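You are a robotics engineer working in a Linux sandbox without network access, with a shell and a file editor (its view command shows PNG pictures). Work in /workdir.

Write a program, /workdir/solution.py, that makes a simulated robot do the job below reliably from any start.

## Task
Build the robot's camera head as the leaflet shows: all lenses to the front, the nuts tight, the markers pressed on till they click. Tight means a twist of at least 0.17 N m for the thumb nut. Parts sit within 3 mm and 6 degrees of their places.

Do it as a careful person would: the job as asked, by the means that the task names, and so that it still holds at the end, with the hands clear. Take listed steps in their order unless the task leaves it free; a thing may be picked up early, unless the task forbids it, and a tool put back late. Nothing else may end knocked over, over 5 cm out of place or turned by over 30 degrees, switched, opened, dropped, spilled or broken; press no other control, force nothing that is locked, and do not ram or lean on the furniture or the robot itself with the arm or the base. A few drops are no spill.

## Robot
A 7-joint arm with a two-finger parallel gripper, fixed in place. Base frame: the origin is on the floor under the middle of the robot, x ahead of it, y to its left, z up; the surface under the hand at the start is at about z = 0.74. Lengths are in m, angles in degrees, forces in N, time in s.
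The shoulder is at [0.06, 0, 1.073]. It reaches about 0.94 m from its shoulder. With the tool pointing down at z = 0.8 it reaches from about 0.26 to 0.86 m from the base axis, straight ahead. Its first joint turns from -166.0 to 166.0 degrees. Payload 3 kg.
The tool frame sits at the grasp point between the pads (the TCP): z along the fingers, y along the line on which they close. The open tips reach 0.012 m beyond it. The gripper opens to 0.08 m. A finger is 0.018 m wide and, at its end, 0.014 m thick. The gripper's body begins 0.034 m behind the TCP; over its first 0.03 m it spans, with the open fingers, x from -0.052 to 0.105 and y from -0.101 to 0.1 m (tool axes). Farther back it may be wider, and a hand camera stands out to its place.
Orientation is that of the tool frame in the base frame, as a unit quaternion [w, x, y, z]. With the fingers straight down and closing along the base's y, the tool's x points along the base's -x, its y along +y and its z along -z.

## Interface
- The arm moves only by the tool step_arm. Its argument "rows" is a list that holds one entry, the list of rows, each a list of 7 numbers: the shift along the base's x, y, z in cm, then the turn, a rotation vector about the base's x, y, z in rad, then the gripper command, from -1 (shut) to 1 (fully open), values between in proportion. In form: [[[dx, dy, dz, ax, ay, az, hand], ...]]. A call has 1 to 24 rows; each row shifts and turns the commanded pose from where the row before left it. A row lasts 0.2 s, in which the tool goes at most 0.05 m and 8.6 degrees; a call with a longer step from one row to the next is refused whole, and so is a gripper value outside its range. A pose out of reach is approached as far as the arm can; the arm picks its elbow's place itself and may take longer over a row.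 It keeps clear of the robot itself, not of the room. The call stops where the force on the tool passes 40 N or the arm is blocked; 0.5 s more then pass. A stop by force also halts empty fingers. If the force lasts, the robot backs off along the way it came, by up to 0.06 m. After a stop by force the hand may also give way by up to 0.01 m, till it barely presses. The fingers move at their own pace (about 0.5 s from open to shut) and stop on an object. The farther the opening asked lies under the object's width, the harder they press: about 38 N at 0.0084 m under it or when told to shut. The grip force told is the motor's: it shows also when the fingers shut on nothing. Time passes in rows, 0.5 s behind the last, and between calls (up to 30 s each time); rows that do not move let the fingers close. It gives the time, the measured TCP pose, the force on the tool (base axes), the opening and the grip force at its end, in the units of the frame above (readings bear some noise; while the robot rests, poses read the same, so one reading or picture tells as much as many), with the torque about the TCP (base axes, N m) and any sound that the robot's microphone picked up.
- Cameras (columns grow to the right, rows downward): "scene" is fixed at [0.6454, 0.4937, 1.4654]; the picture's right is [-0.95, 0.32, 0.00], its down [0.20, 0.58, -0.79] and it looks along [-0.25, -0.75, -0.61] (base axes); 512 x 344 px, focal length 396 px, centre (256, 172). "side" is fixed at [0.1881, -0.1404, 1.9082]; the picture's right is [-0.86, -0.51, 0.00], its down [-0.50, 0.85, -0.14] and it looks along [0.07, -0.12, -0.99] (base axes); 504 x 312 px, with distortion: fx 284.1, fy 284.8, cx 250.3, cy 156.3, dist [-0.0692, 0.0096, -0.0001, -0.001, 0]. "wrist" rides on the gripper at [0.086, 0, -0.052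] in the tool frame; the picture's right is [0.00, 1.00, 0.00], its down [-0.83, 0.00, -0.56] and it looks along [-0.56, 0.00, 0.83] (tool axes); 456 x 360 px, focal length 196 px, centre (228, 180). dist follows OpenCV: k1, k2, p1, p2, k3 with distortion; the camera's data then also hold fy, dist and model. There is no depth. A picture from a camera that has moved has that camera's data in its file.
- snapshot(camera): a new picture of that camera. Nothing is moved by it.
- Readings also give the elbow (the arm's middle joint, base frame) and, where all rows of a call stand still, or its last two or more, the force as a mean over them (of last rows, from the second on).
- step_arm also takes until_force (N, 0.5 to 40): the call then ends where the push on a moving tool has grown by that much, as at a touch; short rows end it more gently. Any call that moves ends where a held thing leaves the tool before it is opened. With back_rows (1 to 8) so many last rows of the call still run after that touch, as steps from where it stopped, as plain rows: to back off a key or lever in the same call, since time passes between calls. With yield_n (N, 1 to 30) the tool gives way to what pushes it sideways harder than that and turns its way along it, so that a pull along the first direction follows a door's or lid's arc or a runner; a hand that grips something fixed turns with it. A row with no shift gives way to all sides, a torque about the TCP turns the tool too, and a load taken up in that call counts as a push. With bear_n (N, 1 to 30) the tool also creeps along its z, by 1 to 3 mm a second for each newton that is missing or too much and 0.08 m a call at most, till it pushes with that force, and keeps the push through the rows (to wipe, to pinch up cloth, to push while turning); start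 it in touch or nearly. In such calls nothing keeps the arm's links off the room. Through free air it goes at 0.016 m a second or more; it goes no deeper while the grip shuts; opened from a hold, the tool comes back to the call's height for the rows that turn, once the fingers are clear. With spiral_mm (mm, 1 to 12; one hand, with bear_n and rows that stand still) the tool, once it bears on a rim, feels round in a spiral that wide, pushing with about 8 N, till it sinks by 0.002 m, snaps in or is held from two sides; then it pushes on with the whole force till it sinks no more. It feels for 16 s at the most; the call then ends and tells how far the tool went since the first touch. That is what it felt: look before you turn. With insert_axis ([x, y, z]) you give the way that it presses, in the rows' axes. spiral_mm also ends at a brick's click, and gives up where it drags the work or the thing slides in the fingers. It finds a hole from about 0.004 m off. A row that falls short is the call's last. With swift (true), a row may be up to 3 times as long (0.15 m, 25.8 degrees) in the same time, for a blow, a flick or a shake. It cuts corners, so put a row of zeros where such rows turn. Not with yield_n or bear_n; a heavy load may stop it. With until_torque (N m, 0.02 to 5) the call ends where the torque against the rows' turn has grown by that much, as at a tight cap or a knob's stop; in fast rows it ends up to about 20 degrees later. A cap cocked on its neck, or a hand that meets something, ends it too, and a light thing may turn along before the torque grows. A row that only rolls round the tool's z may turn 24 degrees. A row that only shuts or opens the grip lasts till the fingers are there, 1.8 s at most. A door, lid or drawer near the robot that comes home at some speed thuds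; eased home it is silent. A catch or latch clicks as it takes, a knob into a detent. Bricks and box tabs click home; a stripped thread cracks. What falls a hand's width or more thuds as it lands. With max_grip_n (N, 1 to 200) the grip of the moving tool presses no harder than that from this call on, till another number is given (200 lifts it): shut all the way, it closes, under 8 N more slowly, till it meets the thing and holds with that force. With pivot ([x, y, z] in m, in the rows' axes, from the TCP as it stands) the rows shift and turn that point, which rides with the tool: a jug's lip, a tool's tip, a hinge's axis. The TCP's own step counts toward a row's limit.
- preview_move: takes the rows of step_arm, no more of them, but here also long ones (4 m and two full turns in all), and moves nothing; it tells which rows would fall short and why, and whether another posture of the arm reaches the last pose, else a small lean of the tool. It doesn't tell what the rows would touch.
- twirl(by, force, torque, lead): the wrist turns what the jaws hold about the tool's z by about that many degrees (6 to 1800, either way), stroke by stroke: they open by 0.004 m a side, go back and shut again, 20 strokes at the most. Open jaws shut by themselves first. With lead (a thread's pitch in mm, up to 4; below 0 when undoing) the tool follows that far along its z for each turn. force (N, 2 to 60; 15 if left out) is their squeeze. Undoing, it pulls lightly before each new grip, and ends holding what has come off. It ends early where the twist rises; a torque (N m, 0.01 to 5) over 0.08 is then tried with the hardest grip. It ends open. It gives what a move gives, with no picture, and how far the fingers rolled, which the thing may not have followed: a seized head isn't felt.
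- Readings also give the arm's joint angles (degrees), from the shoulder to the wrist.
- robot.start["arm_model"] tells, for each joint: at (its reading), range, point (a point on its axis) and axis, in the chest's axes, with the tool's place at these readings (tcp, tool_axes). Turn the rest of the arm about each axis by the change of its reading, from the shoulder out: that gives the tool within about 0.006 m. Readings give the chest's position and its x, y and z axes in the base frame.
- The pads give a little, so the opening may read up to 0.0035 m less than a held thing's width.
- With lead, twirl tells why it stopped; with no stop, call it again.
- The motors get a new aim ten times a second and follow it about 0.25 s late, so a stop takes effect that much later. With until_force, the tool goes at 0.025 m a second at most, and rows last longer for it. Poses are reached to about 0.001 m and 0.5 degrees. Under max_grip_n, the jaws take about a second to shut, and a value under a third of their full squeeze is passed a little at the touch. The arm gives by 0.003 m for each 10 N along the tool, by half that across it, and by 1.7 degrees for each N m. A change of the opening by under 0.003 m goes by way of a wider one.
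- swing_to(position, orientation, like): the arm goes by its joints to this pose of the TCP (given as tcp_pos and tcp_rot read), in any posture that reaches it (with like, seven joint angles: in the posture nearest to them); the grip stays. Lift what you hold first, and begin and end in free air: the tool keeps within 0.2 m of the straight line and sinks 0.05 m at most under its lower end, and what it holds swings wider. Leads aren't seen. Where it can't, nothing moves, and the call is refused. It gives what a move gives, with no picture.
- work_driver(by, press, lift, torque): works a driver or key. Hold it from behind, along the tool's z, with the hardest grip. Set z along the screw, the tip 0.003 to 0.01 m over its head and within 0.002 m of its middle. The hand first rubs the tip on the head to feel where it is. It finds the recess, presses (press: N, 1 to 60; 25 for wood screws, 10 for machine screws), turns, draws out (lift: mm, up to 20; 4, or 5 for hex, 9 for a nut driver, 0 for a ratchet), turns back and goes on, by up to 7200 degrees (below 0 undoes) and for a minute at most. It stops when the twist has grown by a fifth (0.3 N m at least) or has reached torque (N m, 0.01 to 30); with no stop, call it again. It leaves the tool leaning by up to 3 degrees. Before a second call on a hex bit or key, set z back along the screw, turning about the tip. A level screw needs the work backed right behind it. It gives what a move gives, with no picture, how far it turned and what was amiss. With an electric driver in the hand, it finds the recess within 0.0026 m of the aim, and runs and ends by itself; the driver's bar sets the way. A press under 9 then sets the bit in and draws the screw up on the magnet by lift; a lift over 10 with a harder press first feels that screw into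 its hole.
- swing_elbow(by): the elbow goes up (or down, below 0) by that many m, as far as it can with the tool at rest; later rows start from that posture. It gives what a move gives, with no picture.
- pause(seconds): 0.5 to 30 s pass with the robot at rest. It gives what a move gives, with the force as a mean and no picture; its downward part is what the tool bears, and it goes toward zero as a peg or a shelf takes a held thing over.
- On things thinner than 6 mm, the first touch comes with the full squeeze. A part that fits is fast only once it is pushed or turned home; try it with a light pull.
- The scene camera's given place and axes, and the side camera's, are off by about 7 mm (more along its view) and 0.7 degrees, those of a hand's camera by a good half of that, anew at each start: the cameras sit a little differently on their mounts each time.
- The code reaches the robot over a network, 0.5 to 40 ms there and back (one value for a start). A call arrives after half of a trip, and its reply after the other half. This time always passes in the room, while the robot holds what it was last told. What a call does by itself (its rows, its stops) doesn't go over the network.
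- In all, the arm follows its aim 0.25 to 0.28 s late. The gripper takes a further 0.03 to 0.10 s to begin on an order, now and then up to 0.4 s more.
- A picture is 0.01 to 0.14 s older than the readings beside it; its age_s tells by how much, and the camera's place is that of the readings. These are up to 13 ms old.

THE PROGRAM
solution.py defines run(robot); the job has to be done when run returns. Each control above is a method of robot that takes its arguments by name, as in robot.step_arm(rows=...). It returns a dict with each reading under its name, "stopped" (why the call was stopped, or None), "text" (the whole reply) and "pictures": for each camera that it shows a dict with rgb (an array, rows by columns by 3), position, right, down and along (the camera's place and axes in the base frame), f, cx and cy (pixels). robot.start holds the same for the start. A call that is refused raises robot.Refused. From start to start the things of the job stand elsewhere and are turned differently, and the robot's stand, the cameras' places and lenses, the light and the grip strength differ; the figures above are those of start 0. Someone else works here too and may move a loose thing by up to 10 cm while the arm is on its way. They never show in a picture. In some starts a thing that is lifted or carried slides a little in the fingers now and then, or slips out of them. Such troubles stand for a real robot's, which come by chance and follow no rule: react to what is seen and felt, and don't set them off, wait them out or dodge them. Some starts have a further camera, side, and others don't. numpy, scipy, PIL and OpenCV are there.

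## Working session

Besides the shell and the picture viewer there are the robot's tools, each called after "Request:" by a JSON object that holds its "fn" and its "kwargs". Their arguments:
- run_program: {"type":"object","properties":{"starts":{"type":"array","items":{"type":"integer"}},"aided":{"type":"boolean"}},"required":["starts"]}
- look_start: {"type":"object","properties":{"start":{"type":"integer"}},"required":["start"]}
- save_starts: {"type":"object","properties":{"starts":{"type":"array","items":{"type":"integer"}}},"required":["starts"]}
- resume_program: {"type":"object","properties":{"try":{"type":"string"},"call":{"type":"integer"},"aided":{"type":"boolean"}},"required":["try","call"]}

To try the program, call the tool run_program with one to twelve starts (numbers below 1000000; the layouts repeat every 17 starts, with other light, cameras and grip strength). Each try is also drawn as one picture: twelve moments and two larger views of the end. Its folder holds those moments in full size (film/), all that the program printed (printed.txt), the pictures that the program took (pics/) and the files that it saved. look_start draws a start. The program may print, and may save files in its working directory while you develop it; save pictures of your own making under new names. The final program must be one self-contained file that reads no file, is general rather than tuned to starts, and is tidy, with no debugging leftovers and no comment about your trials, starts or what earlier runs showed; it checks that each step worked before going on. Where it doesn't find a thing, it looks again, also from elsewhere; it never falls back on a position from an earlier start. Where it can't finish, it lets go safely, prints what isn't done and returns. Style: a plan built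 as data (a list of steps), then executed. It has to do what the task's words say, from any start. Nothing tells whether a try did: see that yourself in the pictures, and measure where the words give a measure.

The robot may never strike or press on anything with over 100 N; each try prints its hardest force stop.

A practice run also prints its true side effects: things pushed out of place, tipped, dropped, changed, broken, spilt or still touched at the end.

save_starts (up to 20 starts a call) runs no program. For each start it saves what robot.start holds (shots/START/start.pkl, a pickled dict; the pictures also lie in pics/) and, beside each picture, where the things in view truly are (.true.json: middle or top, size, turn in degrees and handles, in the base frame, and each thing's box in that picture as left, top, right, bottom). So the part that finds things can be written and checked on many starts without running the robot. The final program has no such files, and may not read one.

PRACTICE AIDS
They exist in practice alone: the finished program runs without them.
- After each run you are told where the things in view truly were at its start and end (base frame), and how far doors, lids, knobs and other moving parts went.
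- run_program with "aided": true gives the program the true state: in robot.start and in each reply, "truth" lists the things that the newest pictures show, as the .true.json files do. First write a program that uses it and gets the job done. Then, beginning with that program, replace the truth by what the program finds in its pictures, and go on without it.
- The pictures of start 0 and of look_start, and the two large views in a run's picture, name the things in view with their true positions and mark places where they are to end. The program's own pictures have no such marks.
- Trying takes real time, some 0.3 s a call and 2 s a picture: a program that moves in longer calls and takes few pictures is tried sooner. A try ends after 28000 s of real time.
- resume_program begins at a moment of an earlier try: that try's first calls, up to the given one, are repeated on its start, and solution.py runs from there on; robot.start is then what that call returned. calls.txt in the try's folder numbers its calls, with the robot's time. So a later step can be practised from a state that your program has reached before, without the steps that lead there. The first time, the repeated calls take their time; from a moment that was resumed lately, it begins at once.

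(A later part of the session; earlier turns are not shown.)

Request:
{"fn": "run_program", "kwargs": {"starts": [160,161,162,163,164,165,166,167,168,169,170,171]}}

```text
start 160: the program ran to its end; ended at 1508 s after 564 calls; force stops 0; side effects: none; picture: runs/042_start160/film.png
truly, at the start (base frame, m): head base middle [0.501, 0.398, 0.793], turned 149.0 degrees; blue camera middle [0.413, 0.588, 0.756], turned -43.0 degrees; blue camera middle [0.372, 0.621, 0.756], turned -37.0 degrees; orange camera middle [0.324, 0.682, 0.757], turned 68.0 degrees; circuit board middle [0.261, 0.769, 0.751], turned -5.0 degrees; spacer middle [0.422, 0.687, 0.761], turned -48.0 degrees; spacer middle [0.304, 0.485, 0.769], turned 172.0 degrees; spacer middle [0.22, 0.388, 0.761], turned -67.0 degrees; spacer middle [0.213, 0.664, 0.761], turned 43.0 degrees; top plate middle [0.742, 0.198, 0.768], turned -58.0 degrees; depth sensor middle [0.34, 0.248, 0.753], turned 125.0 degrees; yellow lamp middle [0.487, 0.209, 0.755], turned -18.0 degrees; yellow lamp middle [0.571, 0.149, 0.755], turned -97.0 degrees; thumb nut middle [0.535, 0.192, 0.747], turned -60.0 degrees; thumb nut middle [0.474, 0.151, 0.747], turned -21.0 degrees; thumb nut middle [0.555, 0.022, 0.747], turned -63.0 degrees
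truly, at the end (base frame, m): head base middle [0.501, 0.397, 0.793], turned 149.0 degrees; blue camera middle [0.461, 0.452, 0.802], turned 149.0 degrees; blue camera middle [0.567, 0.389, 0.802], turned 149.0 degrees; orange camera middle [0.511, 0.415, 0.803], turned 149.0 degrees; circuit board middle [0.487, 0.373, 0.797], turned -30.0 degrees; spacer middle [0.577, 0.314, 0.807], turned -82.0 degrees; spacer middle [0.392, 0.425, 0.807], turned 171.0 degrees; spacer middle [0.425, 0.48, 0.807], turned -84.0 degrees; spacer middle [0.61, 0.369, 0.807], turned 29.0 degrees; top plate middle [0.502, 0.398, 0.836], turned 149.0 degrees; depth sensor middle [0.508, 0.406, 0.847], turned 149.0 degrees; yellow lamp middle [0.574, 0.356, 0.849], turned 149.0 degrees; yellow lamp middle [0.43, 0.442, 0.849], turned 150.0 degrees; thumb nut middle [0.392, 0.425, 0.841], turned -142.0 degrees; thumb nut middle [0.578, 0.315, 0.841], turned -29.0 degrees; thumb nut middle [0.61, 0.37, 0.841], turned -74.0 degrees
done: find the base
done: find the parts
done: bring the upper parts in reach
done: left blue camera
done: orange camera
done: right blue camera
done: circuit board
done: front left spacer
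done: back left spacer
done: front right spacer
done: back right spacer
done: keep the upper parts in reach
done: check the lower deck
done: top plate
done: front left thumb nut
done: tighten the front left thumb nut
done: back left thumb nut
done: tighten the back left thumb nut
done: front right thumb nut
done: tighten the front right thumb nut
done: back right thumb nut
done: tighten the back right thumb nut
done: left short marker
done: press the left short marker home
done: right short marker
done: press the right short marker home
done: left long marker
done: press the left long marker home
done: right long marker
done: press the right long marker home
done: depth sensor
done: left lamp
done: right lamp
done: check the upper deck
done: take the hand away

start 161: the program ran to its end; ended at 1522 s after 587 calls; force stops 0; side effects: none; picture: runs/042_start161/film.png
truly, at the start (base frame, m): head base middle [0.435, 0.415, 0.793], turned -42.0 degrees; blue camera middle [0.342, 0.604, 0.756], turned -47.0 degrees; blue camera middle [0.393, 0.722, 0.756], turned -34.0 degrees; orange camera middle [0.246, 0.748, 0.757], turned 152.0 degrees; circuit board middle [0.271, 0.566, 0.751], turned -69.0 degrees; spacer middle [0.427, 0.604, 0.761], turned 115.0 degrees; spacer middle [0.235, 0.36, 0.761], turned 103.0 degrees; spacer middle [0.244, 0.309, 0.761], turned 39.0 degrees; spacer middle [0.103, 0.6, 0.761], turned -177.0 degrees; top plate middle [0.665, 0.258, 0.768], turned -45.0 degrees; depth sensor middle [0.568, 0.243, 0.753], turned -47.0 degrees; yellow lamp middle [0.322, 0.325, 0.755], turned 154.0 degrees; yellow lamp middle [0.637, 0.175, 0.755], turned -50.0 degrees; thumb nut middle [0.368, 0.219, 0.747],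 turned 137.0 degrees; thumb nut middle [0.492, 0.149, 0.747], turned 74.0 degrees; thumb nut middle [0.512, 0.236, 0.747], turned -63.0 degrees
truly, at the end (base frame, m): head base middle [0.434, 0.412, 0.793], turned -43.0 degrees; blue camera middle [0.371, 0.434, 0.802], turned -43.0 degrees; blue camera middle [0.462, 0.35, 0.802], turned -43.0 degrees; orange camera middle [0.421, 0.398, 0.803], turned -43.0 degrees; circuit board middle [0.453, 0.432, 0.797], turned 137.0 degrees; spacer middle [0.377, 0.508, 0.807], turned 121.0 degrees; spacer middle [0.491, 0.315, 0.807], turned 75.0 degrees; spacer middle [0.334, 0.461, 0.807], turned 41.0 degrees; spacer middle [0.535, 0.361, 0.807], turned 126.0 degrees; top plate middle [0.435, 0.412, 0.836], turned -43.0 degrees; depth sensor middle [0.427, 0.405, 0.847], turned -43.0 degrees; yellow lamp middle [0.496, 0.354, 0.849], turned -42.0 degrees; yellow lamp middle [0.372, 0.469, 0.849], turned -43.0 degrees; thumb nut middle [0.492, 0.315, 0.841], turned 122.0 degrees; thumb nut middle [0.377, 0.509, 0.841], turned 95.0 degrees; thumb nut middle [0.535, 0.362, 0.841], turned -96.0 degrees
done: find the base
done: find the parts
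done: bring the upper parts in reach
done: left blue camera
done: orange camera
done: right blue camera
done: circuit board
done: front left spacer
done: back left spacer
done: front right spacer
done: back right spacer
done: keep the upper parts in reach
done: check the lower deck
done: top plate
done: front left thumb nut
done: tighten the front left thumb nut
done: back left thumb nut
done: tighten the back left thumb nut
done: front right thumb nut
done: tighten the front right thumb nut
done: back right thumb nut
done: tighten the back right thumb nut
done: left short marker
done: press the left short marker home
done: right short marker
done: press the right short marker home
done: left long marker
done: press the left long marker home
done: right long marker
done: press the right long marker home
done: depth sensor
done: left lamp
done: right lamp
done: check the upper deck
done: take the hand away

start 162: the program ran to its end; ended at 1571 s after 600 calls; force stops 0; side effects: none; picture: runs/042_start162/film.png
truly, at the start (base frame, m): head base middle [0.091, 0.548, 0.793], turned -179.0 degrees; blue camera middle [-0.064, 0.531, 0.756], turned 179.0 degrees; blue camera middle [-0.083, 0.643, 0.756], turned -4.0 degrees; orange camera middle [-0.209, 0.53, 0.757], turned -16.0 degrees; circuit board middle [0.184, 0.36, 0.751], turned -75.0 degrees; spacer middle [-0.339, 0.582, 0.761], turned -143.0 degrees; spacer middle [-0.264, 0.427, 0.761], turned 23.0 degrees; spacer middle [-0.293, 0.292, 0.761], turned -167.0 degrees; spacer middle [0.078, 0.313, 0.761], turned 160.0 degrees; top plate middle [0.457, 0.539, 0.768], turned -6.0 degrees; depth sensor middle [0.32, 0.303, 0.753], turned 164.0 degrees; yellow lamp middle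 [0.325, 0.751, 0.755], turned 150.0 degrees; yellow lamp middle [0.452, 0.293, 0.755], turned 168.0 degrees; thumb nut middle [0.255, 0.445, 0.747], turned 71.0 degrees; thumb nut middle [0.374, 0.441, 0.747], turned -31.0 degrees; thumb nut middle [0.447, 0.447, 0.747], turned -145.0 degrees
truly, at the end (base frame, m): head base middle [0.092, 0.548, 0.793], turned 180.0 degrees; blue camera middle [0.031, 0.575, 0.802], turned 180.0 degrees; blue camera middle [0.154, 0.574, 0.802], turned 180.0 degrees; orange camera middle [0.093, 0.567, 0.803], turned 180.0 degrees; circuit board middle [0.092, 0.519, 0.797], turned 180.0 degrees; spacer middle [0.2, 0.516, 0.807], turned 172.0 degrees; spacer middle [-0.016, 0.58, 0.807], turned -8.0 degrees; spacer middle [-0.016, 0.516, 0.807], turned 133.0 degrees; top plate middle [0.093, 0.548, 0.836], turned 180.0 degrees; depth sensor middle [0.094, 0.558, 0.847], turned 180.0 degrees; yellow lamp middle [0.009, 0.55, 0.849], turned 179.0 degrees; yellow lamp middle [0.177, 0.548, 0.849], turned 180.0 degrees; thumb nut middle [-0.016, 0.516, 0.841], turned 138.0 degrees; thumb nut middle [-0.016, 0.58, 0.841], turned -25.0 degrees; thumb nut middle [0.2, 0.515, 0.841], turned -139.0 degrees; thumb nut middle [0.2, 0.579, 0.841], turned 51.0 degrees
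done: find the base
done: find the parts
done: bring the upper parts in reach
done: left blue camera
done: orange camera
done: right blue camera
done: circuit board
done: front left spacer
done: back left spacer
done: front right spacer
done: back right spacer
done: keep the upper parts in reach
done: check the lower deck
done: top plate
done: front left thumb nut
done: tighten the front left thumb nut
done: back left thumb nut
done: tighten the back left thumb nut
done: front right thumb nut
done: tighten the front right thumb nut
done: back right thumb nut
done: tighten the back right thumb nut
done: left short marker
done: press the left short marker home
done: right short marker
done: press the right short marker home
done: left long marker
done: press the left long marker home
done: right long marker
done: press the right long marker home
done: depth sensor
done: left lamp
done: right lamp
done: check the upper deck
done: take the hand away

start 163: the program ran to its end; ended at 1629 s after 617 calls; force stops 0; side effects: none; picture: runs/042_start163/film.png
truly, at the start (base frame, m): head base middle [0.316, 0.42, 0.793], turned 29.0 degrees; blue camera middle [0.267, 0.647, 0.756], turned -25.0 degrees; blue camera middle [0.195, 0.691, 0.756], turned 18.0 degrees; orange camera middle [0.285, 0.77, 0.757], turned 46.0 degrees; circuit board middle [0.037, 0.729, 0.751], turned -55.0 degrees; spacer middle [0.169, 0.784, 0.761], turned -118.0 degrees; spacer middle [-0.015, 0.555, 0.761], turned -140.0 degrees; spacer middle [0.213, 0.267, 0.761], turned 171.0 degrees; spacer middle [0.223, 0.593, 0.761], turned 53.0 degrees; top plate middle [0.551, 0.251, 0.768], turned -22.0 degrees; depth sensor middle [0.35, 0.136, 0.753], turned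 -5.0 degrees; yellow lamp middle [0.601, 0.041, 0.755], turned -145.0 degrees; yellow lamp middle [0.519, 0.01, 0.755], turned -63.0 degrees; thumb nut middle [0.274, 0.206, 0.747], turned -66.0 degrees; thumb nut middle [0.359, 0.24, 0.747], turned -47.0 degrees; thumb nut middle [0.441, 0.166, 0.747], turned -51.0 degrees
truly, at the end (base frame, m): head base middle [0.316, 0.418, 0.793], turned 28.0 degrees; blue camera middle [0.383, 0.424, 0.802], turned 28.0 degrees; blue camera middle [0.274, 0.365, 0.802], turned 29.0 degrees; orange camera middle [0.325, 0.4, 0.803], turned 28.0 degrees; circuit board middle [0.303, 0.443, 0.797], turned -152.0 degrees; spacer middle [0.206, 0.395, 0.807], turned -123.0 degrees; spacer middle [0.395, 0.497, 0.807], turned 172.0 degrees; spacer middle [0.426, 0.44, 0.807], turned 140.0 degrees; spacer middle [0.235, 0.339, 0.807], turned 21.0 degrees; top plate middle [0.316, 0.418, 0.836], turned 28.0 degrees; depth sensor middle [0.32, 0.409, 0.847], turned 28.0 degrees; yellow lamp middle [0.243, 0.378, 0.849], turned 28.0 degrees; yellow lamp middle [0.391, 0.457, 0.849], turned 28.0 degrees; thumb nut middle [0.236, 0.339, 0.841], turned -77.0 degrees; thumb nut middle [0.426, 0.441, 0.841], turned -42.0 degrees; thumb nut middle [0.396, 0.497, 0.841], turned -49.0 degrees
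done: find the base
done: find the parts
done: bring the upper parts in reach
done: left blue camera
done: orange camera
setback at right blue camera: the fingers have shut on nothing
done: right blue camera
done: circuit board
done: front left spacer
done: back left spacer
done: front right spacer
done: back right spacer
done: keep the upper parts in reach
done: check the lower deck
done: top plate
done: front left thumb nut
done: tighten the front left thumb nut
done: back left thumb nut
done: tighten the back left thumb nut
done: front right thumb nut
done: tighten the front right thumb nut
done: back right thumb nut
done: tighten the back right thumb nut
done: left short marker
done: press the left short marker home
done: right short marker
done: press the right short marker home
done: left long marker
done: press the left long marker home
done: right long marker
done: press the right long marker home
done: depth sensor
done: left lamp
done: right lamp
done: check the upper deck
done: take the hand away

start 164: the program ran to its end; ended at 1508 s after 579 calls; force stops 0; side effects: none; picture: runs/042_start164/film.png
truly, at the start (base frame, m): head base middle [0.403, 0.445, 0.793], turned -45.0 degrees; blue camera middle [0.333, 0.621, 0.756], turned -58.0 degrees; blue camera middle [0.292, 0.682, 0.756], turned -34.0 degrees; orange camera middle [0.186, 0.74, 0.757], turned -28.0 degrees; circuit board middle [0.235, 0.37, 0.751], turned 17.0 degrees; spacer middle [0.221, 0.661, 0.761], turned -152.0 degrees; spacer middle [0.102, 0.448, 0.761], turned -62.0 degrees; spacer middle [0.344, 0.312, 0.761], turned 77.0 degrees; spacer middle [0.52, 0.537, 0.761], turned 45.0 degrees; top plate middle [0.629, 0.301, 0.768], turned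 -40.0 degrees; depth sensor middle [0.391, 0.204, 0.753], turned 137.0 degrees; yellow lamp middle [0.619, 0.068, 0.755], turned -20.0 degrees; yellow lamp middle [0.528, 0.21, 0.755], turned 176.0 degrees; thumb nut middle [0.38, 0.293, 0.747], turned -42.0 degrees; thumb nut middle [0.459, 0.249, 0.747], turned 118.0 degrees; thumb nut middle [0.443, 0.088, 0.747], turned -40.0 degrees
truly, at the end (base frame, m): head base middle [0.403, 0.444, 0.793], turned -46.0 degrees; blue camera middle [0.427, 0.38, 0.802], turned -46.0 degrees; blue camera middle [0.341, 0.469, 0.802], turned -46.0 degrees; orange camera middle [0.389, 0.429, 0.803], turned -46.0 degrees; circuit board middle [0.423, 0.463, 0.797], turned -46.0 degrees; spacer middle [0.304, 0.499, 0.807], turned -168.0 degrees; spacer middle [0.35, 0.543, 0.807], turned -97.0 degrees; spacer middle [0.455, 0.344, 0.807], turned 75.0 degrees; spacer middle [0.501, 0.389, 0.807], turned 45.0 degrees; top plate middle [0.402, 0.443, 0.836], turned -46.0 degrees; depth sensor middle [0.394, 0.436, 0.847], turned -46.0 degrees; yellow lamp middle [0.46, 0.382, 0.849], turned -46.0 degrees; yellow lamp middle [0.342, 0.502, 0.849], turned -46.0 degrees; thumb nut middle [0.501, 0.388, 0.841], turned -95.0 degrees; thumb nut middle [0.305, 0.499, 0.841], turned 171.0 degrees; thumb nut middle [0.35, 0.543, 0.841], turned -32.0 degrees
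done: find the base
done: find the parts
done: bring the upper parts in reach
done: left blue camera
done: orange camera
done: right blue camera
done: circuit board
done: front left spacer
done: back left spacer
done: front right spacer
done: back right spacer
done: keep the upper parts in reach
done: check the lower deck
done: top plate
done: front left thumb nut
done: tighten the front left thumb nut
done: back left thumb nut
done: tighten the back left thumb nut
done: front right thumb nut
done: tighten the front right thumb nut
done: back right thumb nut
done: tighten the back right thumb nut
done: left short marker
done: press the left short marker home
done: right short marker
done: press the right short marker home
done: left long marker
done: press the left long marker home
done: right long marker
done: press the right long marker home
done: depth sensor
done: left lamp
done: right lamp
done: check the upper deck
done: take the hand away

start 165: the program ran to its end; ended at 1567 s after 590 calls; force stops 0; side effects: none; picture: runs/042_start165/film.png
truly, at the start (base frame, m): head base middle [0.403, 0.445, 0.793], turned -45.0 degrees; blue camera middle [0.24, 0.57, 0.756], turned -72.0 degrees; blue camera middle [0.292, 0.716, 0.756], turned -77.0 degrees; orange camera middle [0.107, 0.661, 0.757], turned -12.0 degrees; circuit board middle [0.29, 0.291, 0.751], turned 163.0 degrees; spacer middle [0.333, 0.354, 0.761], turned -98.0 degrees; spacer middle [0.092, 0.725, 0.761], turned -162.0 degrees; spacer middle [0.243, 0.683, 0.761], turned -16.0 degrees; spacer middle [0.139, 0.569, 0.761], turned 66.0 degrees; top plate middle [0.648, 0.262, 0.768], turned -44.0 degrees; depth sensor middle [0.376, 0.198, 0.753],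 turned -40.0 degrees; yellow lamp middle [0.525, 0.528, 0.755], turned -56.0 degrees; yellow lamp middle [0.691, 0.371, 0.755], turned -55.0 degrees; thumb nut middle [0.502, 0.227, 0.747], turned -134.0 degrees; thumb nut middle [0.451, 0.145, 0.747], turned -59.0 degrees; thumb nut middle [0.502, 0.294, 0.747], turned -45.0 degrees
truly, at the end (base frame, m): head base middle [0.403, 0.444, 0.793], turned -47.0 degrees; blue camera middle [0.341, 0.471, 0.802], turned -47.0 degrees; blue camera middle [0.426, 0.38, 0.802], turned -47.0 degrees; orange camera middle [0.388, 0.431, 0.803], turned -47.0 degrees; circuit board middle [0.423, 0.463, 0.797], turned 133.0 degrees; spacer middle [0.501, 0.388, 0.807], turned -69.0 degrees; spacer middle [0.352, 0.545, 0.807], turned 169.0 degrees; spacer middle [0.306, 0.5, 0.807], turned -33.0 degrees; spacer middle [0.454, 0.343, 0.807], turned 33.0 degrees; top plate middle [0.403, 0.445, 0.836], turned -47.0 degrees; depth sensor middle [0.395, 0.438, 0.847], turned -47.0 degrees; yellow lamp middle [0.46, 0.382, 0.849], turned -46.0 degrees; yellow lamp middle [0.345, 0.505, 0.849], turned -47.0 degrees; thumb nut middle [0.306, 0.501, 0.841], turned -102.0 degrees; thumb nut middle [0.454, 0.344, 0.841], turned -96.0 degrees; thumb nut middle [0.501, 0.388, 0.841], turned -158.0 degrees
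done: find the base
done: find the parts
done: bring the upper parts in reach
done: left blue camera
done: orange camera
done: right blue camera
done: circuit board
done: front left spacer
done: back left spacer
done: front right spacer
done: back right spacer
done: keep the upper parts in reach
done: check the lower deck
done: top plate
done: front left thumb nut
done: tighten the front left thumb nut
done: back left thumb nut
done: tighten the back left thumb nut
done: front right thumb nut
done: tighten the front right thumb nut
done: back right thumb nut
done: tighten the back right thumb nut
done: left short marker
done: press the left short marker home
done: right short marker
done: press the right short marker home
done: left long marker
done: press the left long marker home
done: right long marker
done: press the right long marker home
done: depth sensor
done: left lamp
done: right lamp
done: check the upper deck
done: take the hand away

start 166: the program ran to its end; ended at 1708 s after 657 calls; force stops 0; side effects: none; picture: runs/042_start166/film.png
truly, at the start (base frame, m): head base middle [0.372, 0.429, 0.793], turned -147.0 degrees; blue camera middle [0.347, 0.673, 0.756], turned 120.0 degrees; blue camera middle [0.307, 0.568, 0.756], turned -60.0 degrees; orange camera middle [0.199, 0.754, 0.757], turned -64.0 degrees; circuit board middle [0.392, 0.787, 0.751], turned -169.0 degrees; spacer middle [0.207, 0.628, 0.761], turned -168.0 degrees; spacer middle [0.056, 0.488, 0.761], turned 33.0 degrees; spacer middle [0.156, 0.348, 0.761], turned -131.0 degrees; spacer middle [0.164, 0.389, 0.761], turned 45.0 degrees; top plate middle [0.669, 0.299, 0.768], turned -49.0 degrees; depth sensor middle [0.599, 0.201, 0.753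], turned -23.0 degrees; yellow lamp middle [0.594, 0.083, 0.755], turned -179.0 degrees; yellow lamp middle [0.742, 0.095, 0.755], turned -18.0 degrees; thumb nut middle [0.497, 0.328, 0.747], turned -125.0 degrees; thumb nut middle [0.38, 0.222, 0.747], turned -51.0 degrees; thumb nut middle [0.504, 0.184, 0.747], turned -46.0 degrees
truly, at the end (base frame, m): head base middle [0.373, 0.427, 0.793], turned -147.0 degrees; blue camera middle [0.307, 0.417, 0.802], turned -147.0 degrees; blue camera middle [0.411, 0.483, 0.802], turned -147.0 degrees; orange camera middle [0.362, 0.443, 0.803], turned -147.0 degrees; circuit board middle [0.388, 0.403, 0.797], turned -147.0 degrees; spacer middle [0.481, 0.458, 0.807], turned 161.0 degrees; spacer middle [0.299, 0.342, 0.807], turned 51.0 degrees; spacer middle [0.446, 0.513, 0.807], turned -156.0 degrees; spacer middle [0.265, 0.396, 0.807], turned 9.0 degrees; top plate middle [0.373, 0.427, 0.836], turned -148.0 degrees; depth sensor middle [0.368, 0.436, 0.847], turned -148.0 degrees; yellow lamp middle [0.444, 0.473, 0.849], turned -147.0 degrees; yellow lamp middle [0.302, 0.383, 0.849], turned -147.0 degrees; thumb nut middle [0.481, 0.458, 0.841], turned -105.0 degrees; thumb nut middle [0.447, 0.512, 0.841], turned -44.0 degrees; thumb nut middle [0.299, 0.342, 0.841], turned -30.0 degrees
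done: find the base
done: find the parts
done: bring the upper parts in reach
done: left blue camera
done: orange camera
setback at right blue camera: the fingers have shut on nothing
done: right blue camera
done: circuit board
done: front left spacer
done: back left spacer
done: front right spacer
done: back right spacer
done: keep the upper parts in reach
done: check the lower deck
done: top plate
done: front left thumb nut
done: tighten the front left thumb nut
done: back left thumb nut
done: tighten the back left thumb nut
done: front right thumb nut
done: tighten the front right thumb nut
done: back right thumb nut
done: tighten the back right thumb nut
done: left short marker
done: press the left short marker home
done: right short marker
done: press the right short marker home
done: left long marker
done: press the left long marker home
done: right long marker
done: press the right long marker home
done: depth sensor
done: left lamp
done: right lamp
done: check the upper deck
done: take the hand away

start 167: the program ran to its end; ended at 1476 s after 581 calls; force stops 0; side effects: none; picture: runs/042_start167/film.png
truly, at the start (base frame, m): head base middle [0.523, 0.446, 0.793], turned -36.0 degrees; blue camera middle [0.446, 0.613, 0.756], turned -42.0 degrees; blue camera middle [0.352, 0.601, 0.756], turned -122.0 degrees; orange camera middle [0.286, 0.689, 0.757], turned -117.0 degrees; circuit board middle [0.125, 0.618, 0.751], turned 20.0 degrees; spacer middle [0.202, 0.42, 0.761], turned 150.0 degrees; spacer middle [0.342, 0.788, 0.761], turned -98.0 degrees; spacer middle [0.366, 0.702, 0.761], turned 167.0 degrees; spacer middle [0.172, 0.714, 0.761], turned -166.0 degrees; top plate middle [0.708, 0.231, 0.768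], turned -58.0 degrees; depth sensor middle [0.411, 0.341, 0.753], turned -17.0 degrees; yellow lamp middle [0.728, 0.024, 0.755], turned -5.0 degrees; yellow lamp middle [0.488, 0.241, 0.755], turned -101.0 degrees; thumb nut middle [0.426, 0.23, 0.747], turned -22.0 degrees; thumb nut middle [0.548, 0.184, 0.747], turned 118.0 degrees; thumb nut middle [0.643, 0.12, 0.747], turned -6.0 degrees
truly, at the end (base frame, m): head base middle [0.522, 0.446, 0.793], turned -37.0 degrees; blue camera middle [0.555, 0.387, 0.802], turned -37.0 degrees; blue camera middle [0.456, 0.461, 0.802], turned -36.0 degrees; orange camera middle [0.509, 0.43, 0.803], turned -37.0 degrees; circuit board middle [0.538, 0.468, 0.797], turned -37.0 degrees; spacer middle [0.416, 0.484, 0.807], turned 120.0 degrees; spacer middle [0.59, 0.355, 0.807], turned 150.0 degrees; top plate middle [0.522, 0.446, 0.836], turned -37.0 degrees; depth sensor middle [0.515, 0.437, 0.847], turned -37.0 degrees; yellow lamp middle [0.589, 0.395, 0.849], turned -37.0 degrees; yellow lamp middle [0.454, 0.495, 0.849], turned -37.0 degrees; thumb nut middle [0.416, 0.485, 0.841], turned -67.0 degrees; thumb nut middle [0.59, 0.356, 0.841], turned 130.0 degrees; thumb nut middle [0.454, 0.536, 0.841], turned 7.0 degrees; thumb nut middle [0.628, 0.407, 0.841], turned -6.0 degrees; tall marker middle [0.489, 0.493, 0.87], turned -61.0 degrees
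done: find the base
done: find the parts
done: bring the upper parts in reach
done: left blue camera
done: orange camera
done: right blue camera
done: circuit board
done: front left spacer
done: back left spacer
done: front right spacer
done: back right spacer
done: keep the upper parts in reach
done: check the lower deck
done: top plate
done: front left thumb nut
done: tighten the front left thumb nut
done: back left thumb nut
done: tighten the back left thumb nut
done: front right thumb nut
done: tighten the front right thumb nut
done: back right thumb nut
done: tighten the back right thumb nut
done: left short marker
done: press the left short marker home
done: right short marker
done: press the right short marker home
done: left long marker
done: press the left long marker home
done: right long marker
done: press the right long marker home
done: depth sensor
done: left lamp
done: right lamp
done: check the upper deck
done: take the hand away

start 168: the program ran to its end; ended at 1567 s after 611 calls; force stops 0; side effects: none; picture: runs/042_start168/film.png
truly, at the start (base frame, m): head base middle [0.519, -0.082, 0.793], turned -104.0 degrees; blue camera middle [0.482, 0.142, 0.756], turned -85.0 degrees; blue camera middle [0.571, 0.12, 0.756], turned -81.0 degrees; orange camera middle [0.555, 0.219, 0.757], turned -61.0 degrees; circuit board middle [0.474, 0.29, 0.751], turned 103.0 degrees; spacer middle [0.355, 0.317, 0.761], turned -23.0 degrees; spacer middle [0.284, 0.185, 0.761], turned 72.0 degrees; spacer middle [0.374, -0.031, 0.761], turned -7.0 degrees; spacer middle [0.282, -0.144, 0.761], turned 102.0 degrees; top plate middle [0.508, -0.377, 0.768], turned -108.0 degrees; depth sensor middle [0.304, -0.477, 0.753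], turned -114.0 degrees; yellow lamp middle [0.666, -0.378, 0.755], turned 69.0 degrees; yellow lamp middle [0.401, -0.245, 0.755], turned 176.0 degrees; thumb nut middle [0.301, -0.078, 0.747], turned 64.0 degrees; thumb nut middle [0.349, -0.234, 0.747], turned -105.0 degrees; thumb nut middle [0.334, -0.368, 0.747], turned -77.0 degrees
truly, at the end (base frame, m): head base middle [0.518, -0.082, 0.793], turned -104.0 degrees; blue camera middle [0.507, -0.016, 0.802], turned -104.0 degrees; blue camera middle [0.477, -0.135, 0.802], turned -104.0 degrees; orange camera middle [0.499, -0.078, 0.803], turned -104.0 degrees; circuit board middle [0.545, -0.088, 0.797], turned 76.0 degrees; spacer middle [0.575, 0.015, 0.807], turned -81.0 degrees; spacer middle [0.523, -0.195, 0.807], turned 41.0 degrees; spacer middle [0.513, 0.03, 0.807], turned -7.0 degrees; spacer middle [0.46, -0.178, 0.807], turned 104.0 degrees; top plate middle [0.518, -0.083, 0.836], turned -104.0 degrees; depth sensor middle [0.507, -0.079, 0.847], turned -104.0 degrees; yellow lamp middle [0.536, 0.0, 0.849], turned -104.0 degrees; yellow lamp middle [0.496, -0.164, 0.849], turned -103.0 degrees; thumb nut middle [0.523, -0.195, 0.841], turned 56.0 degrees; thumb nut middle [0.575, 0.015, 0.841], turned -81.0 degrees; thumb nut middle [0.461, -0.179, 0.841], turned -71.0 degrees
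done: find the base
done: find the parts
done: bring the upper parts in reach
done: left blue camera
done: orange camera
done: right blue camera
done: circuit board
done: front left spacer
done: back left spacer
done: front right spacer
done: back right spacer
done: keep the upper parts in reach
done: check the lower deck
done: top plate
done: front left thumb nut
done: tighten the front left thumb nut
done: back left thumb nut
done: tighten the back left thumb nut
done: front right thumb nut
done: tighten the front right thumb nut
done: back right thumb nut
done: tighten the back right thumb nut
done: left short marker
done: press the left short marker home
done: right short marker
done: press the right short marker home
done: left long marker
done: press the left long marker home
done: right long marker
done: press the right long marker home
done: depth sensor
done: left lamp
done: right lamp
done: check the upper deck
done: take the hand away

start 169: the program ran to its end; ended at 1683 s after 664 calls; force stops 0; side effects: none; picture: runs/042_start169/film.png
truly, at the start (base frame, m): head base middle [0.583, 0.032, 0.793], turned -92.0 degrees; blue camera middle [0.504, 0.255, 0.756], turned -109.0 degrees; blue camera middle [0.671, 0.31, 0.756], turned -99.0 degrees; orange camera middle [0.636, 0.384, 0.757], turned -73.0 degrees; circuit board middle [0.531, 0.458, 0.751], turned 62.0 degrees; spacer middle [0.448, 0.352, 0.761], turned 157.0 degrees; spacer middle [0.356, 0.391, 0.761], turned 167.0 degrees; spacer middle [0.612, 0.266, 0.761], turned 80.0 degrees; spacer middle [0.448, 0.121, 0.761], turned 54.0 degrees; top plate middle [0.564, -0.3, 0.768], turned -113.0 degrees; depth sensor middle [0.389, -0.021, 0.753],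 turned 164.0 degrees; yellow lamp middle [0.335, -0.36, 0.755], turned -170.0 degrees; yellow lamp middle [0.676, -0.132, 0.755], turned -27.0 degrees; thumb nut middle [0.453, -0.123, 0.747], turned -76.0 degrees; thumb nut middle [0.347, -0.086, 0.747], turned -126.0 degrees; thumb nut middle [0.379, -0.256, 0.747], turned -83.0 degrees
truly, at the end (base frame, m): head base middle [0.583, 0.032, 0.793], turned -92.0 degrees; blue camera middle [0.559, 0.095, 0.802], turned -92.0 degrees; blue camera middle [0.554, -0.029, 0.802], turned -92.0 degrees; orange camera middle [0.562, 0.033, 0.803], turned -92.0 degrees; circuit board middle [0.61, 0.032, 0.797], turned -92.0 degrees; spacer middle [0.554, 0.141, 0.807], turned 126.0 degrees; spacer middle [0.547, -0.075, 0.807], turned 109.0 degrees; spacer middle [0.619, 0.139, 0.807], turned 63.0 degrees; spacer middle [0.61, -0.077, 0.807], turned 52.0 degrees; top plate middle [0.584, 0.032, 0.836], turned -92.0 degrees; depth sensor middle [0.572, 0.032, 0.847], turned -92.0 degrees; yellow lamp middle [0.586, 0.116, 0.849], turned -92.0 degrees; yellow lamp middle [0.579, -0.052, 0.849], turned -92.0 degrees; thumb nut middle [0.547, -0.075, 0.841], turned -89.0 degrees; thumb nut middle [0.619, 0.139, 0.841], turned -123.0 degrees; thumb nut middle [0.611, -0.077, 0.841], turned -107.0 degrees
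done: find the base
done: find the parts
done: bring the upper parts in reach
done: left blue camera
setback at orange camera: the fingers have shut on nothing
done: orange camera
done: right blue camera
done: circuit board
done: front left spacer
done: back left spacer
done: front right spacer
done: back right spacer
done: keep the upper parts in reach
done: check the lower deck
done: top plate
done: front left thumb nut
done: tighten the front left thumb nut
done: back left thumb nut
done: tighten the back left thumb nut
done: front right thumb nut
done: tighten the front right thumb nut
done: back right thumb nut
done: tighten the back right thumb nut
done: left short marker
done: press the left short marker home
done: right short marker
done: press the right short marker home
done: left long marker
done: press the left long marker home
done: right long marker
done: press the right long marker home
setback at depth sensor: the depth sensor would not go in
done: depth sensor
done: left lamp
done: right lamp
done: check the upper deck
done: take the hand away

start 170: the program ran to its end; ended at 2305 s after 821 calls; force stops 0; side effects: none; picture: runs/042_start170/film.png
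truly, at the start (base frame, m): head base middle [0.41, -0.297, 0.793], turned -135.0 degrees; blue camera middle [0.52, -0.13, 0.756], turned -45.0 degrees; blue camera middle [0.589, -0.166, 0.756], turned -124.0 degrees; orange camera middle [0.766, -0.184, 0.757], turned -101.0 degrees; circuit board middle [0.48, 0.038, 0.751], turned 162.0 degrees; spacer middle [0.3, -0.264, 0.761], turned -115.0 degrees; spacer middle [0.5, -0.401, 0.761], turned 124.0 degrees; spacer middle [0.543, -0.197, 0.761], turned -118.0 degrees; spacer middle [0.308, -0.21, 0.761], turned 134.0 degrees; top plate middle [0.235, -0.539, 0.768], turned -125.0 degrees; depth sensor middle [0.107, -0.312, 0.753], turned -103.0 degrees; yellow lamp middle [0.238, -0.395, 0.755], turned 144.0 degrees; yellow lamp middle [0.121, -0.664, 0.755], turned 117.0 degrees; thumb nut middle [0.239, -0.209, 0.747], turned 134.0 degrees; thumb nut middle [0.188, -0.443, 0.747], turned -99.0 degrees; thumb nut middle [0.138, -0.498, 0.747], turned -158.0 degrees
truly, at the end (base frame, m): head base middle [0.407, -0.298, 0.793], turned -137.0 degrees; blue camera middle [0.343, -0.321, 0.802], turned -137.0 degrees; blue camera middle [0.433, -0.236, 0.802], turned -137.0 degrees; orange camera middle [0.393, -0.284, 0.803], turned -137.0 degrees; circuit board middle [0.426, -0.319, 0.797], turned -137.0 degrees; spacer middle [0.305, -0.348, 0.807], turned -101.0 degrees; spacer middle [0.463, -0.201, 0.807], turned 137.0 degrees; spacer middle [0.349, -0.394, 0.807], turned -14.0 degrees; spacer middle [0.507, -0.248, 0.807], turned 166.0 degrees; top plate middle [0.406, -0.298, 0.836], turned -137.0 degrees; depth sensor middle [0.399, -0.29, 0.847], turned 44.0 degrees; yellow lamp middle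 [0.238, -0.395, 0.755], turned 144.0 degrees; yellow lamp middle [0.121, -0.664, 0.755], turned 117.0 degrees; thumb nut middle [0.35, -0.395, 0.841], turned 41.0 degrees; thumb nut middle [0.463, -0.2, 0.841], turned -37.0 degrees; thumb nut middle [0.306, -0.348, 0.841], turned -168.0 degrees
done: find the base
done: find the parts
done: bring the upper parts in reach
done: left blue camera
done: orange camera
done: right blue camera
setback at circuit board: the fingers have shut on nothing
done: circuit board
done: front left spacer
done: back left spacer
done: front right spacer
done: back right spacer
done: keep the upper parts in reach
done: check the lower deck
done: top plate
done: front left thumb nut
done: tighten the front left thumb nut
done: back left thumb nut
done: tighten the back left thumb nut
done: front right thumb nut
done: tighten the front right thumb nut
setback at back right thumb nut: the fingers have shut on nothing
done: back right thumb nut
done: tighten the back right thumb nut
done: left short marker
done: press the left short marker home
done: right short marker
done: press the right short marker home
done: left long marker
done: press the left long marker home
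done: right long marker
done: press the right long marker home
setback at depth sensor: the depth sensor does not sit in its place
setback at depth sensor: there was no way to grip the depth sensor
setback at depth sensor: there was no way to grip the depth sensor
setback at depth sensor: there was no way to grip the depth sensor
setback at depth sensor: there was no way to grip the depth sensor
setback at depth sensor: there was no way to grip the depth sensor
setback at depth sensor: there was no way to grip the depth sensor
setback at depth sensor: there was no way to grip the depth sensor
setback at depth sensor: there was no way to grip the depth sensor
NOT DONE: depth sensor, left lamp, right lamp, check the upper deck, take the hand away

start 171: the program ran to its end; ended at 1440 s after 526 calls; force stops 0; side effects: none; picture: runs/042_start171/film.png
truly, at the start (base frame, m): head base middle [0.534, 0.01, 0.793], turned 168.0 degrees; blue camera middle [0.565, 0.148, 0.756], turned -64.0 degrees; blue camera middle [0.53, 0.245, 0.756], turned -69.0 degrees; orange camera middle [0.625, 0.322, 0.757], turned 42.0 degrees; circuit board middle [0.333, 0.206, 0.751], turned 119.0 degrees; spacer middle [0.348, 0.313, 0.761], turned 132.0 degrees; spacer middle [0.499, 0.357, 0.761], turned 164.0 degrees; spacer middle [0.509, 0.143, 0.761], turned 87.0 degrees; spacer middle [0.674, 0.162, 0.761], turned -146.0 degrees; top plate middle [0.613, -0.293, 0.768], turned -107.0 degrees; depth sensor middle [0.569, -0.497, 0.753], turned -24.0 degrees; yellow lamp middle [0.384, -0.352, 0.755], turned -176.0 degrees; yellow lamp middle [0.365, -0.432, 0.755], turned -112.0 degrees; thumb nut middle [0.427, -0.127, 0.747], turned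 124.0 degrees; thumb nut middle [0.417, -0.215, 0.747], turned -80.0 degrees; thumb nut middle [0.421, -0.292, 0.747], turned -75.0 degrees
truly, at the end (base frame, m): head base middle [0.533, 0.011, 0.793], turned 168.0 degrees; blue camera middle [0.479, 0.051, 0.802], turned 168.0 degrees; blue camera middle [0.599, 0.024, 0.802], turned 168.0 degrees; orange camera middle [0.538, 0.031, 0.803], turned 167.0 degrees; circuit board middle [0.527, -0.016, 0.797], turned 168.0 degrees; spacer middle [0.421, 0.003, 0.807], turned -19.0 degrees; spacer middle [0.631, -0.042, 0.807], turned 113.0 degrees; spacer middle [0.434, 0.066, 0.807], turned -167.0 degrees; spacer middle [0.645, 0.02, 0.807], turned -154.0 degrees; top plate middle [0.533, 0.012, 0.836], turned 168.0 degrees; depth sensor middle [0.535, 0.022, 0.847], turned 168.0 degrees; yellow lamp middle [0.615, -0.005, 0.849], turned 168.0 degrees; yellow lamp middle [0.45, 0.031, 0.849], turned 168.0 degrees; thumb nut middle [0.632, -0.043, 0.841], turned 150.0 degrees; thumb nut middle [0.646, 0.02, 0.841], turned -67.0 degrees; thumb nut middle [0.421, 0.003, 0.841], turned -43.0 degrees
done: find the base
done: find the parts
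done: bring the upper parts in reach
done: left blue camera
done: orange camera
done: right blue camera
done: circuit board
done: front left spacer
done: back left spacer
done: front right spacer
done: back right spacer
done: keep the upper parts in reach
done: check the lower deck
done: top plate
done: front left thumb nut
done: tighten the front left thumb nut
done: back left thumb nut
done: tighten the back left thumb nut
done: front right thumb nut
done: tighten the front right thumb nut
done: back right thumb nut
done: tighten the back right thumb nut
done: left short marker
done: press the left short marker home
done: right short marker
done: press the right short marker home
done: left long marker
done: press the left long marker home
done: right long marker
done: press the right long marker home
done: depth sensor
done: left lamp
done: right lamp
done: check the upper deck
done: take the hand away
```

```bash
cd /workdir && cmp solution.py runs/042_start171/solution.py && echo same; ls runs/042_start170; cat runs/042_start170/printed.txt; cat dev/ends.py
```

```text
same
calls.txt
film
film.png
pics
printed.txt
solution.py
done: find the base
done: find the parts
done: bring the upper parts in reach
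done: left blue camera
done: orange camera
done: right blue camera
setback at circuit board: the fingers have shut on nothing
done: circuit board
done: front left spacer
done: back left spacer
done: front right spacer
done: back right spacer
done: keep the upper parts in reach
done: check the lower deck
done: top plate
done: front left thumb nut
done: tighten the front left thumb nut
done: back left thumb nut
done: tighten the back left thumb nut
done: front right thumb nut
done: tighten the front right thumb nut
setback at back right thumb nut: the fingers have shut on nothing
done: back right thumb nut
done: tighten the back right thumb nut
done: left short marker
done: press the left short marker home
done: right short marker
done: press the right short marker home
done: left long marker
done: press the left long marker home
done: right long marker
done: press the right long marker home
setback at depth sensor: the depth sensor does not sit in its place
setback at depth sensor: there was no way to grip the depth sensor
setback at depth sensor: there was no way to grip the depth sensor
setback at depth sensor: there was no way to grip the depth sensor
setback at depth sensor: there was no way to grip the depth sensor
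setback at depth sensor: there was no way to grip the depth sensor
setback at depth sensor: there was no way to grip the depth sensor
setback at depth sensor: there was no way to grip the depth sensor
setback at depth sensor: there was no way to grip the depth sensor
NOT DONE: depth sensor, left lamp, right lamp, check the upper deck, take the hand away
"""ends.py RUNPREFIX : the wrist view in which the finished head is seen, for each try"""
import sys,glob,cv2,numpy as np,os
ims=[]
for d in sorted(glob.glob('runs/%s_start*'%sys.argv[1])):
    P=sorted(glob.glob(d+'/pics/*wrist.png')); im=cv2.imread(P[int(sys.argv[2]) if len(sys.argv)>2 else -2]); im=im[10:290,48:408].copy()
    cv2.putText(im,d.split('start')[1],(5,22),0,.7,(0,0,255),2); ims.append(im)
ims+=[ims[0]*0]*(-len(ims)%4); cv2.imwrite('v/a.png',np.vstack([np.hstack(ims[i:i+4]) for i in range(0,len(ims),4)]))
```

```bash
cd /workdir && python dev/ends.py 042; ls runs/042_start170/pics | tail -30; ls runs/042_start160/film; wc -l src/*; grep -n "CLEAR_LEAD" -r src
```

```text
781_wrist.json
781_wrist.png
784_wrist.json
784_wrist.png
789_wrist.json
789_wrist.png
804_wrist.json
804_wrist.png
808_wrist.json
808_wrist.png
812_wrist.json
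812_wrist.png
828_wrist.json
828_wrist.png
831_wrist.json
831_wrist.png
834_wrist.json
834_wrist.png
846_wrist.json
846_wrist.png
848_wrist.json
848_wrist.png
852_wrist.json
852_wrist.png
865_wrist.json
865_wrist.png
868_wrist.json
868_wrist.png
871_wrist.json
871_wrist.png
00_0s.png
01_38s.png
02_95s.png
03_136s.png
04_193s.png
05_278s.png
06_345s.png
07_553s.png
08_863s.png
09_1109s.png
10_1345s.png
11_1508s.png
   215 src/a_geometry.py
   195 src/b_parts.py
   220 src/c_vision.py
   198 src/d_search.py
   169 src/e_arm.py
   427 src/f_bench.py
   333 src/g_eyes.py
   649 src/h_job.py
  2406 total
src/g_eyes.py:6:SURE, GOOD, CLEAR_LEAD = 0.3, 0.5, 15.0
src/g_eyes.py:215:            return way.evidence + CLEAR_LEAD / 3 * (thing.tumbled and within(kind, way.pose, thing.pose, 8, 25))
src/g_eyes.py:314:                if seen.quality > GOOD and seen.evidence > CLEAR_LEAD:
src/g_eyes.py:316:                elif seen.quality < SURE and seen.evidence < -CLEAR_LEAD:
src/g_eyes.py:328:                if quality > GOOD and evidence > CLEAR_LEAD and gone:
src/h_job.py:155:            if len(views) > 2 * thing.tumbled and all(best.evidence > other.evidence + CLEAR_LEAD for other in others):
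src/h_job.py:157:        doubtful = thing.tumbled and (best.evidence < CLEAR_LEAD or bench.taken(thing.kind, best.pose, thing))
```

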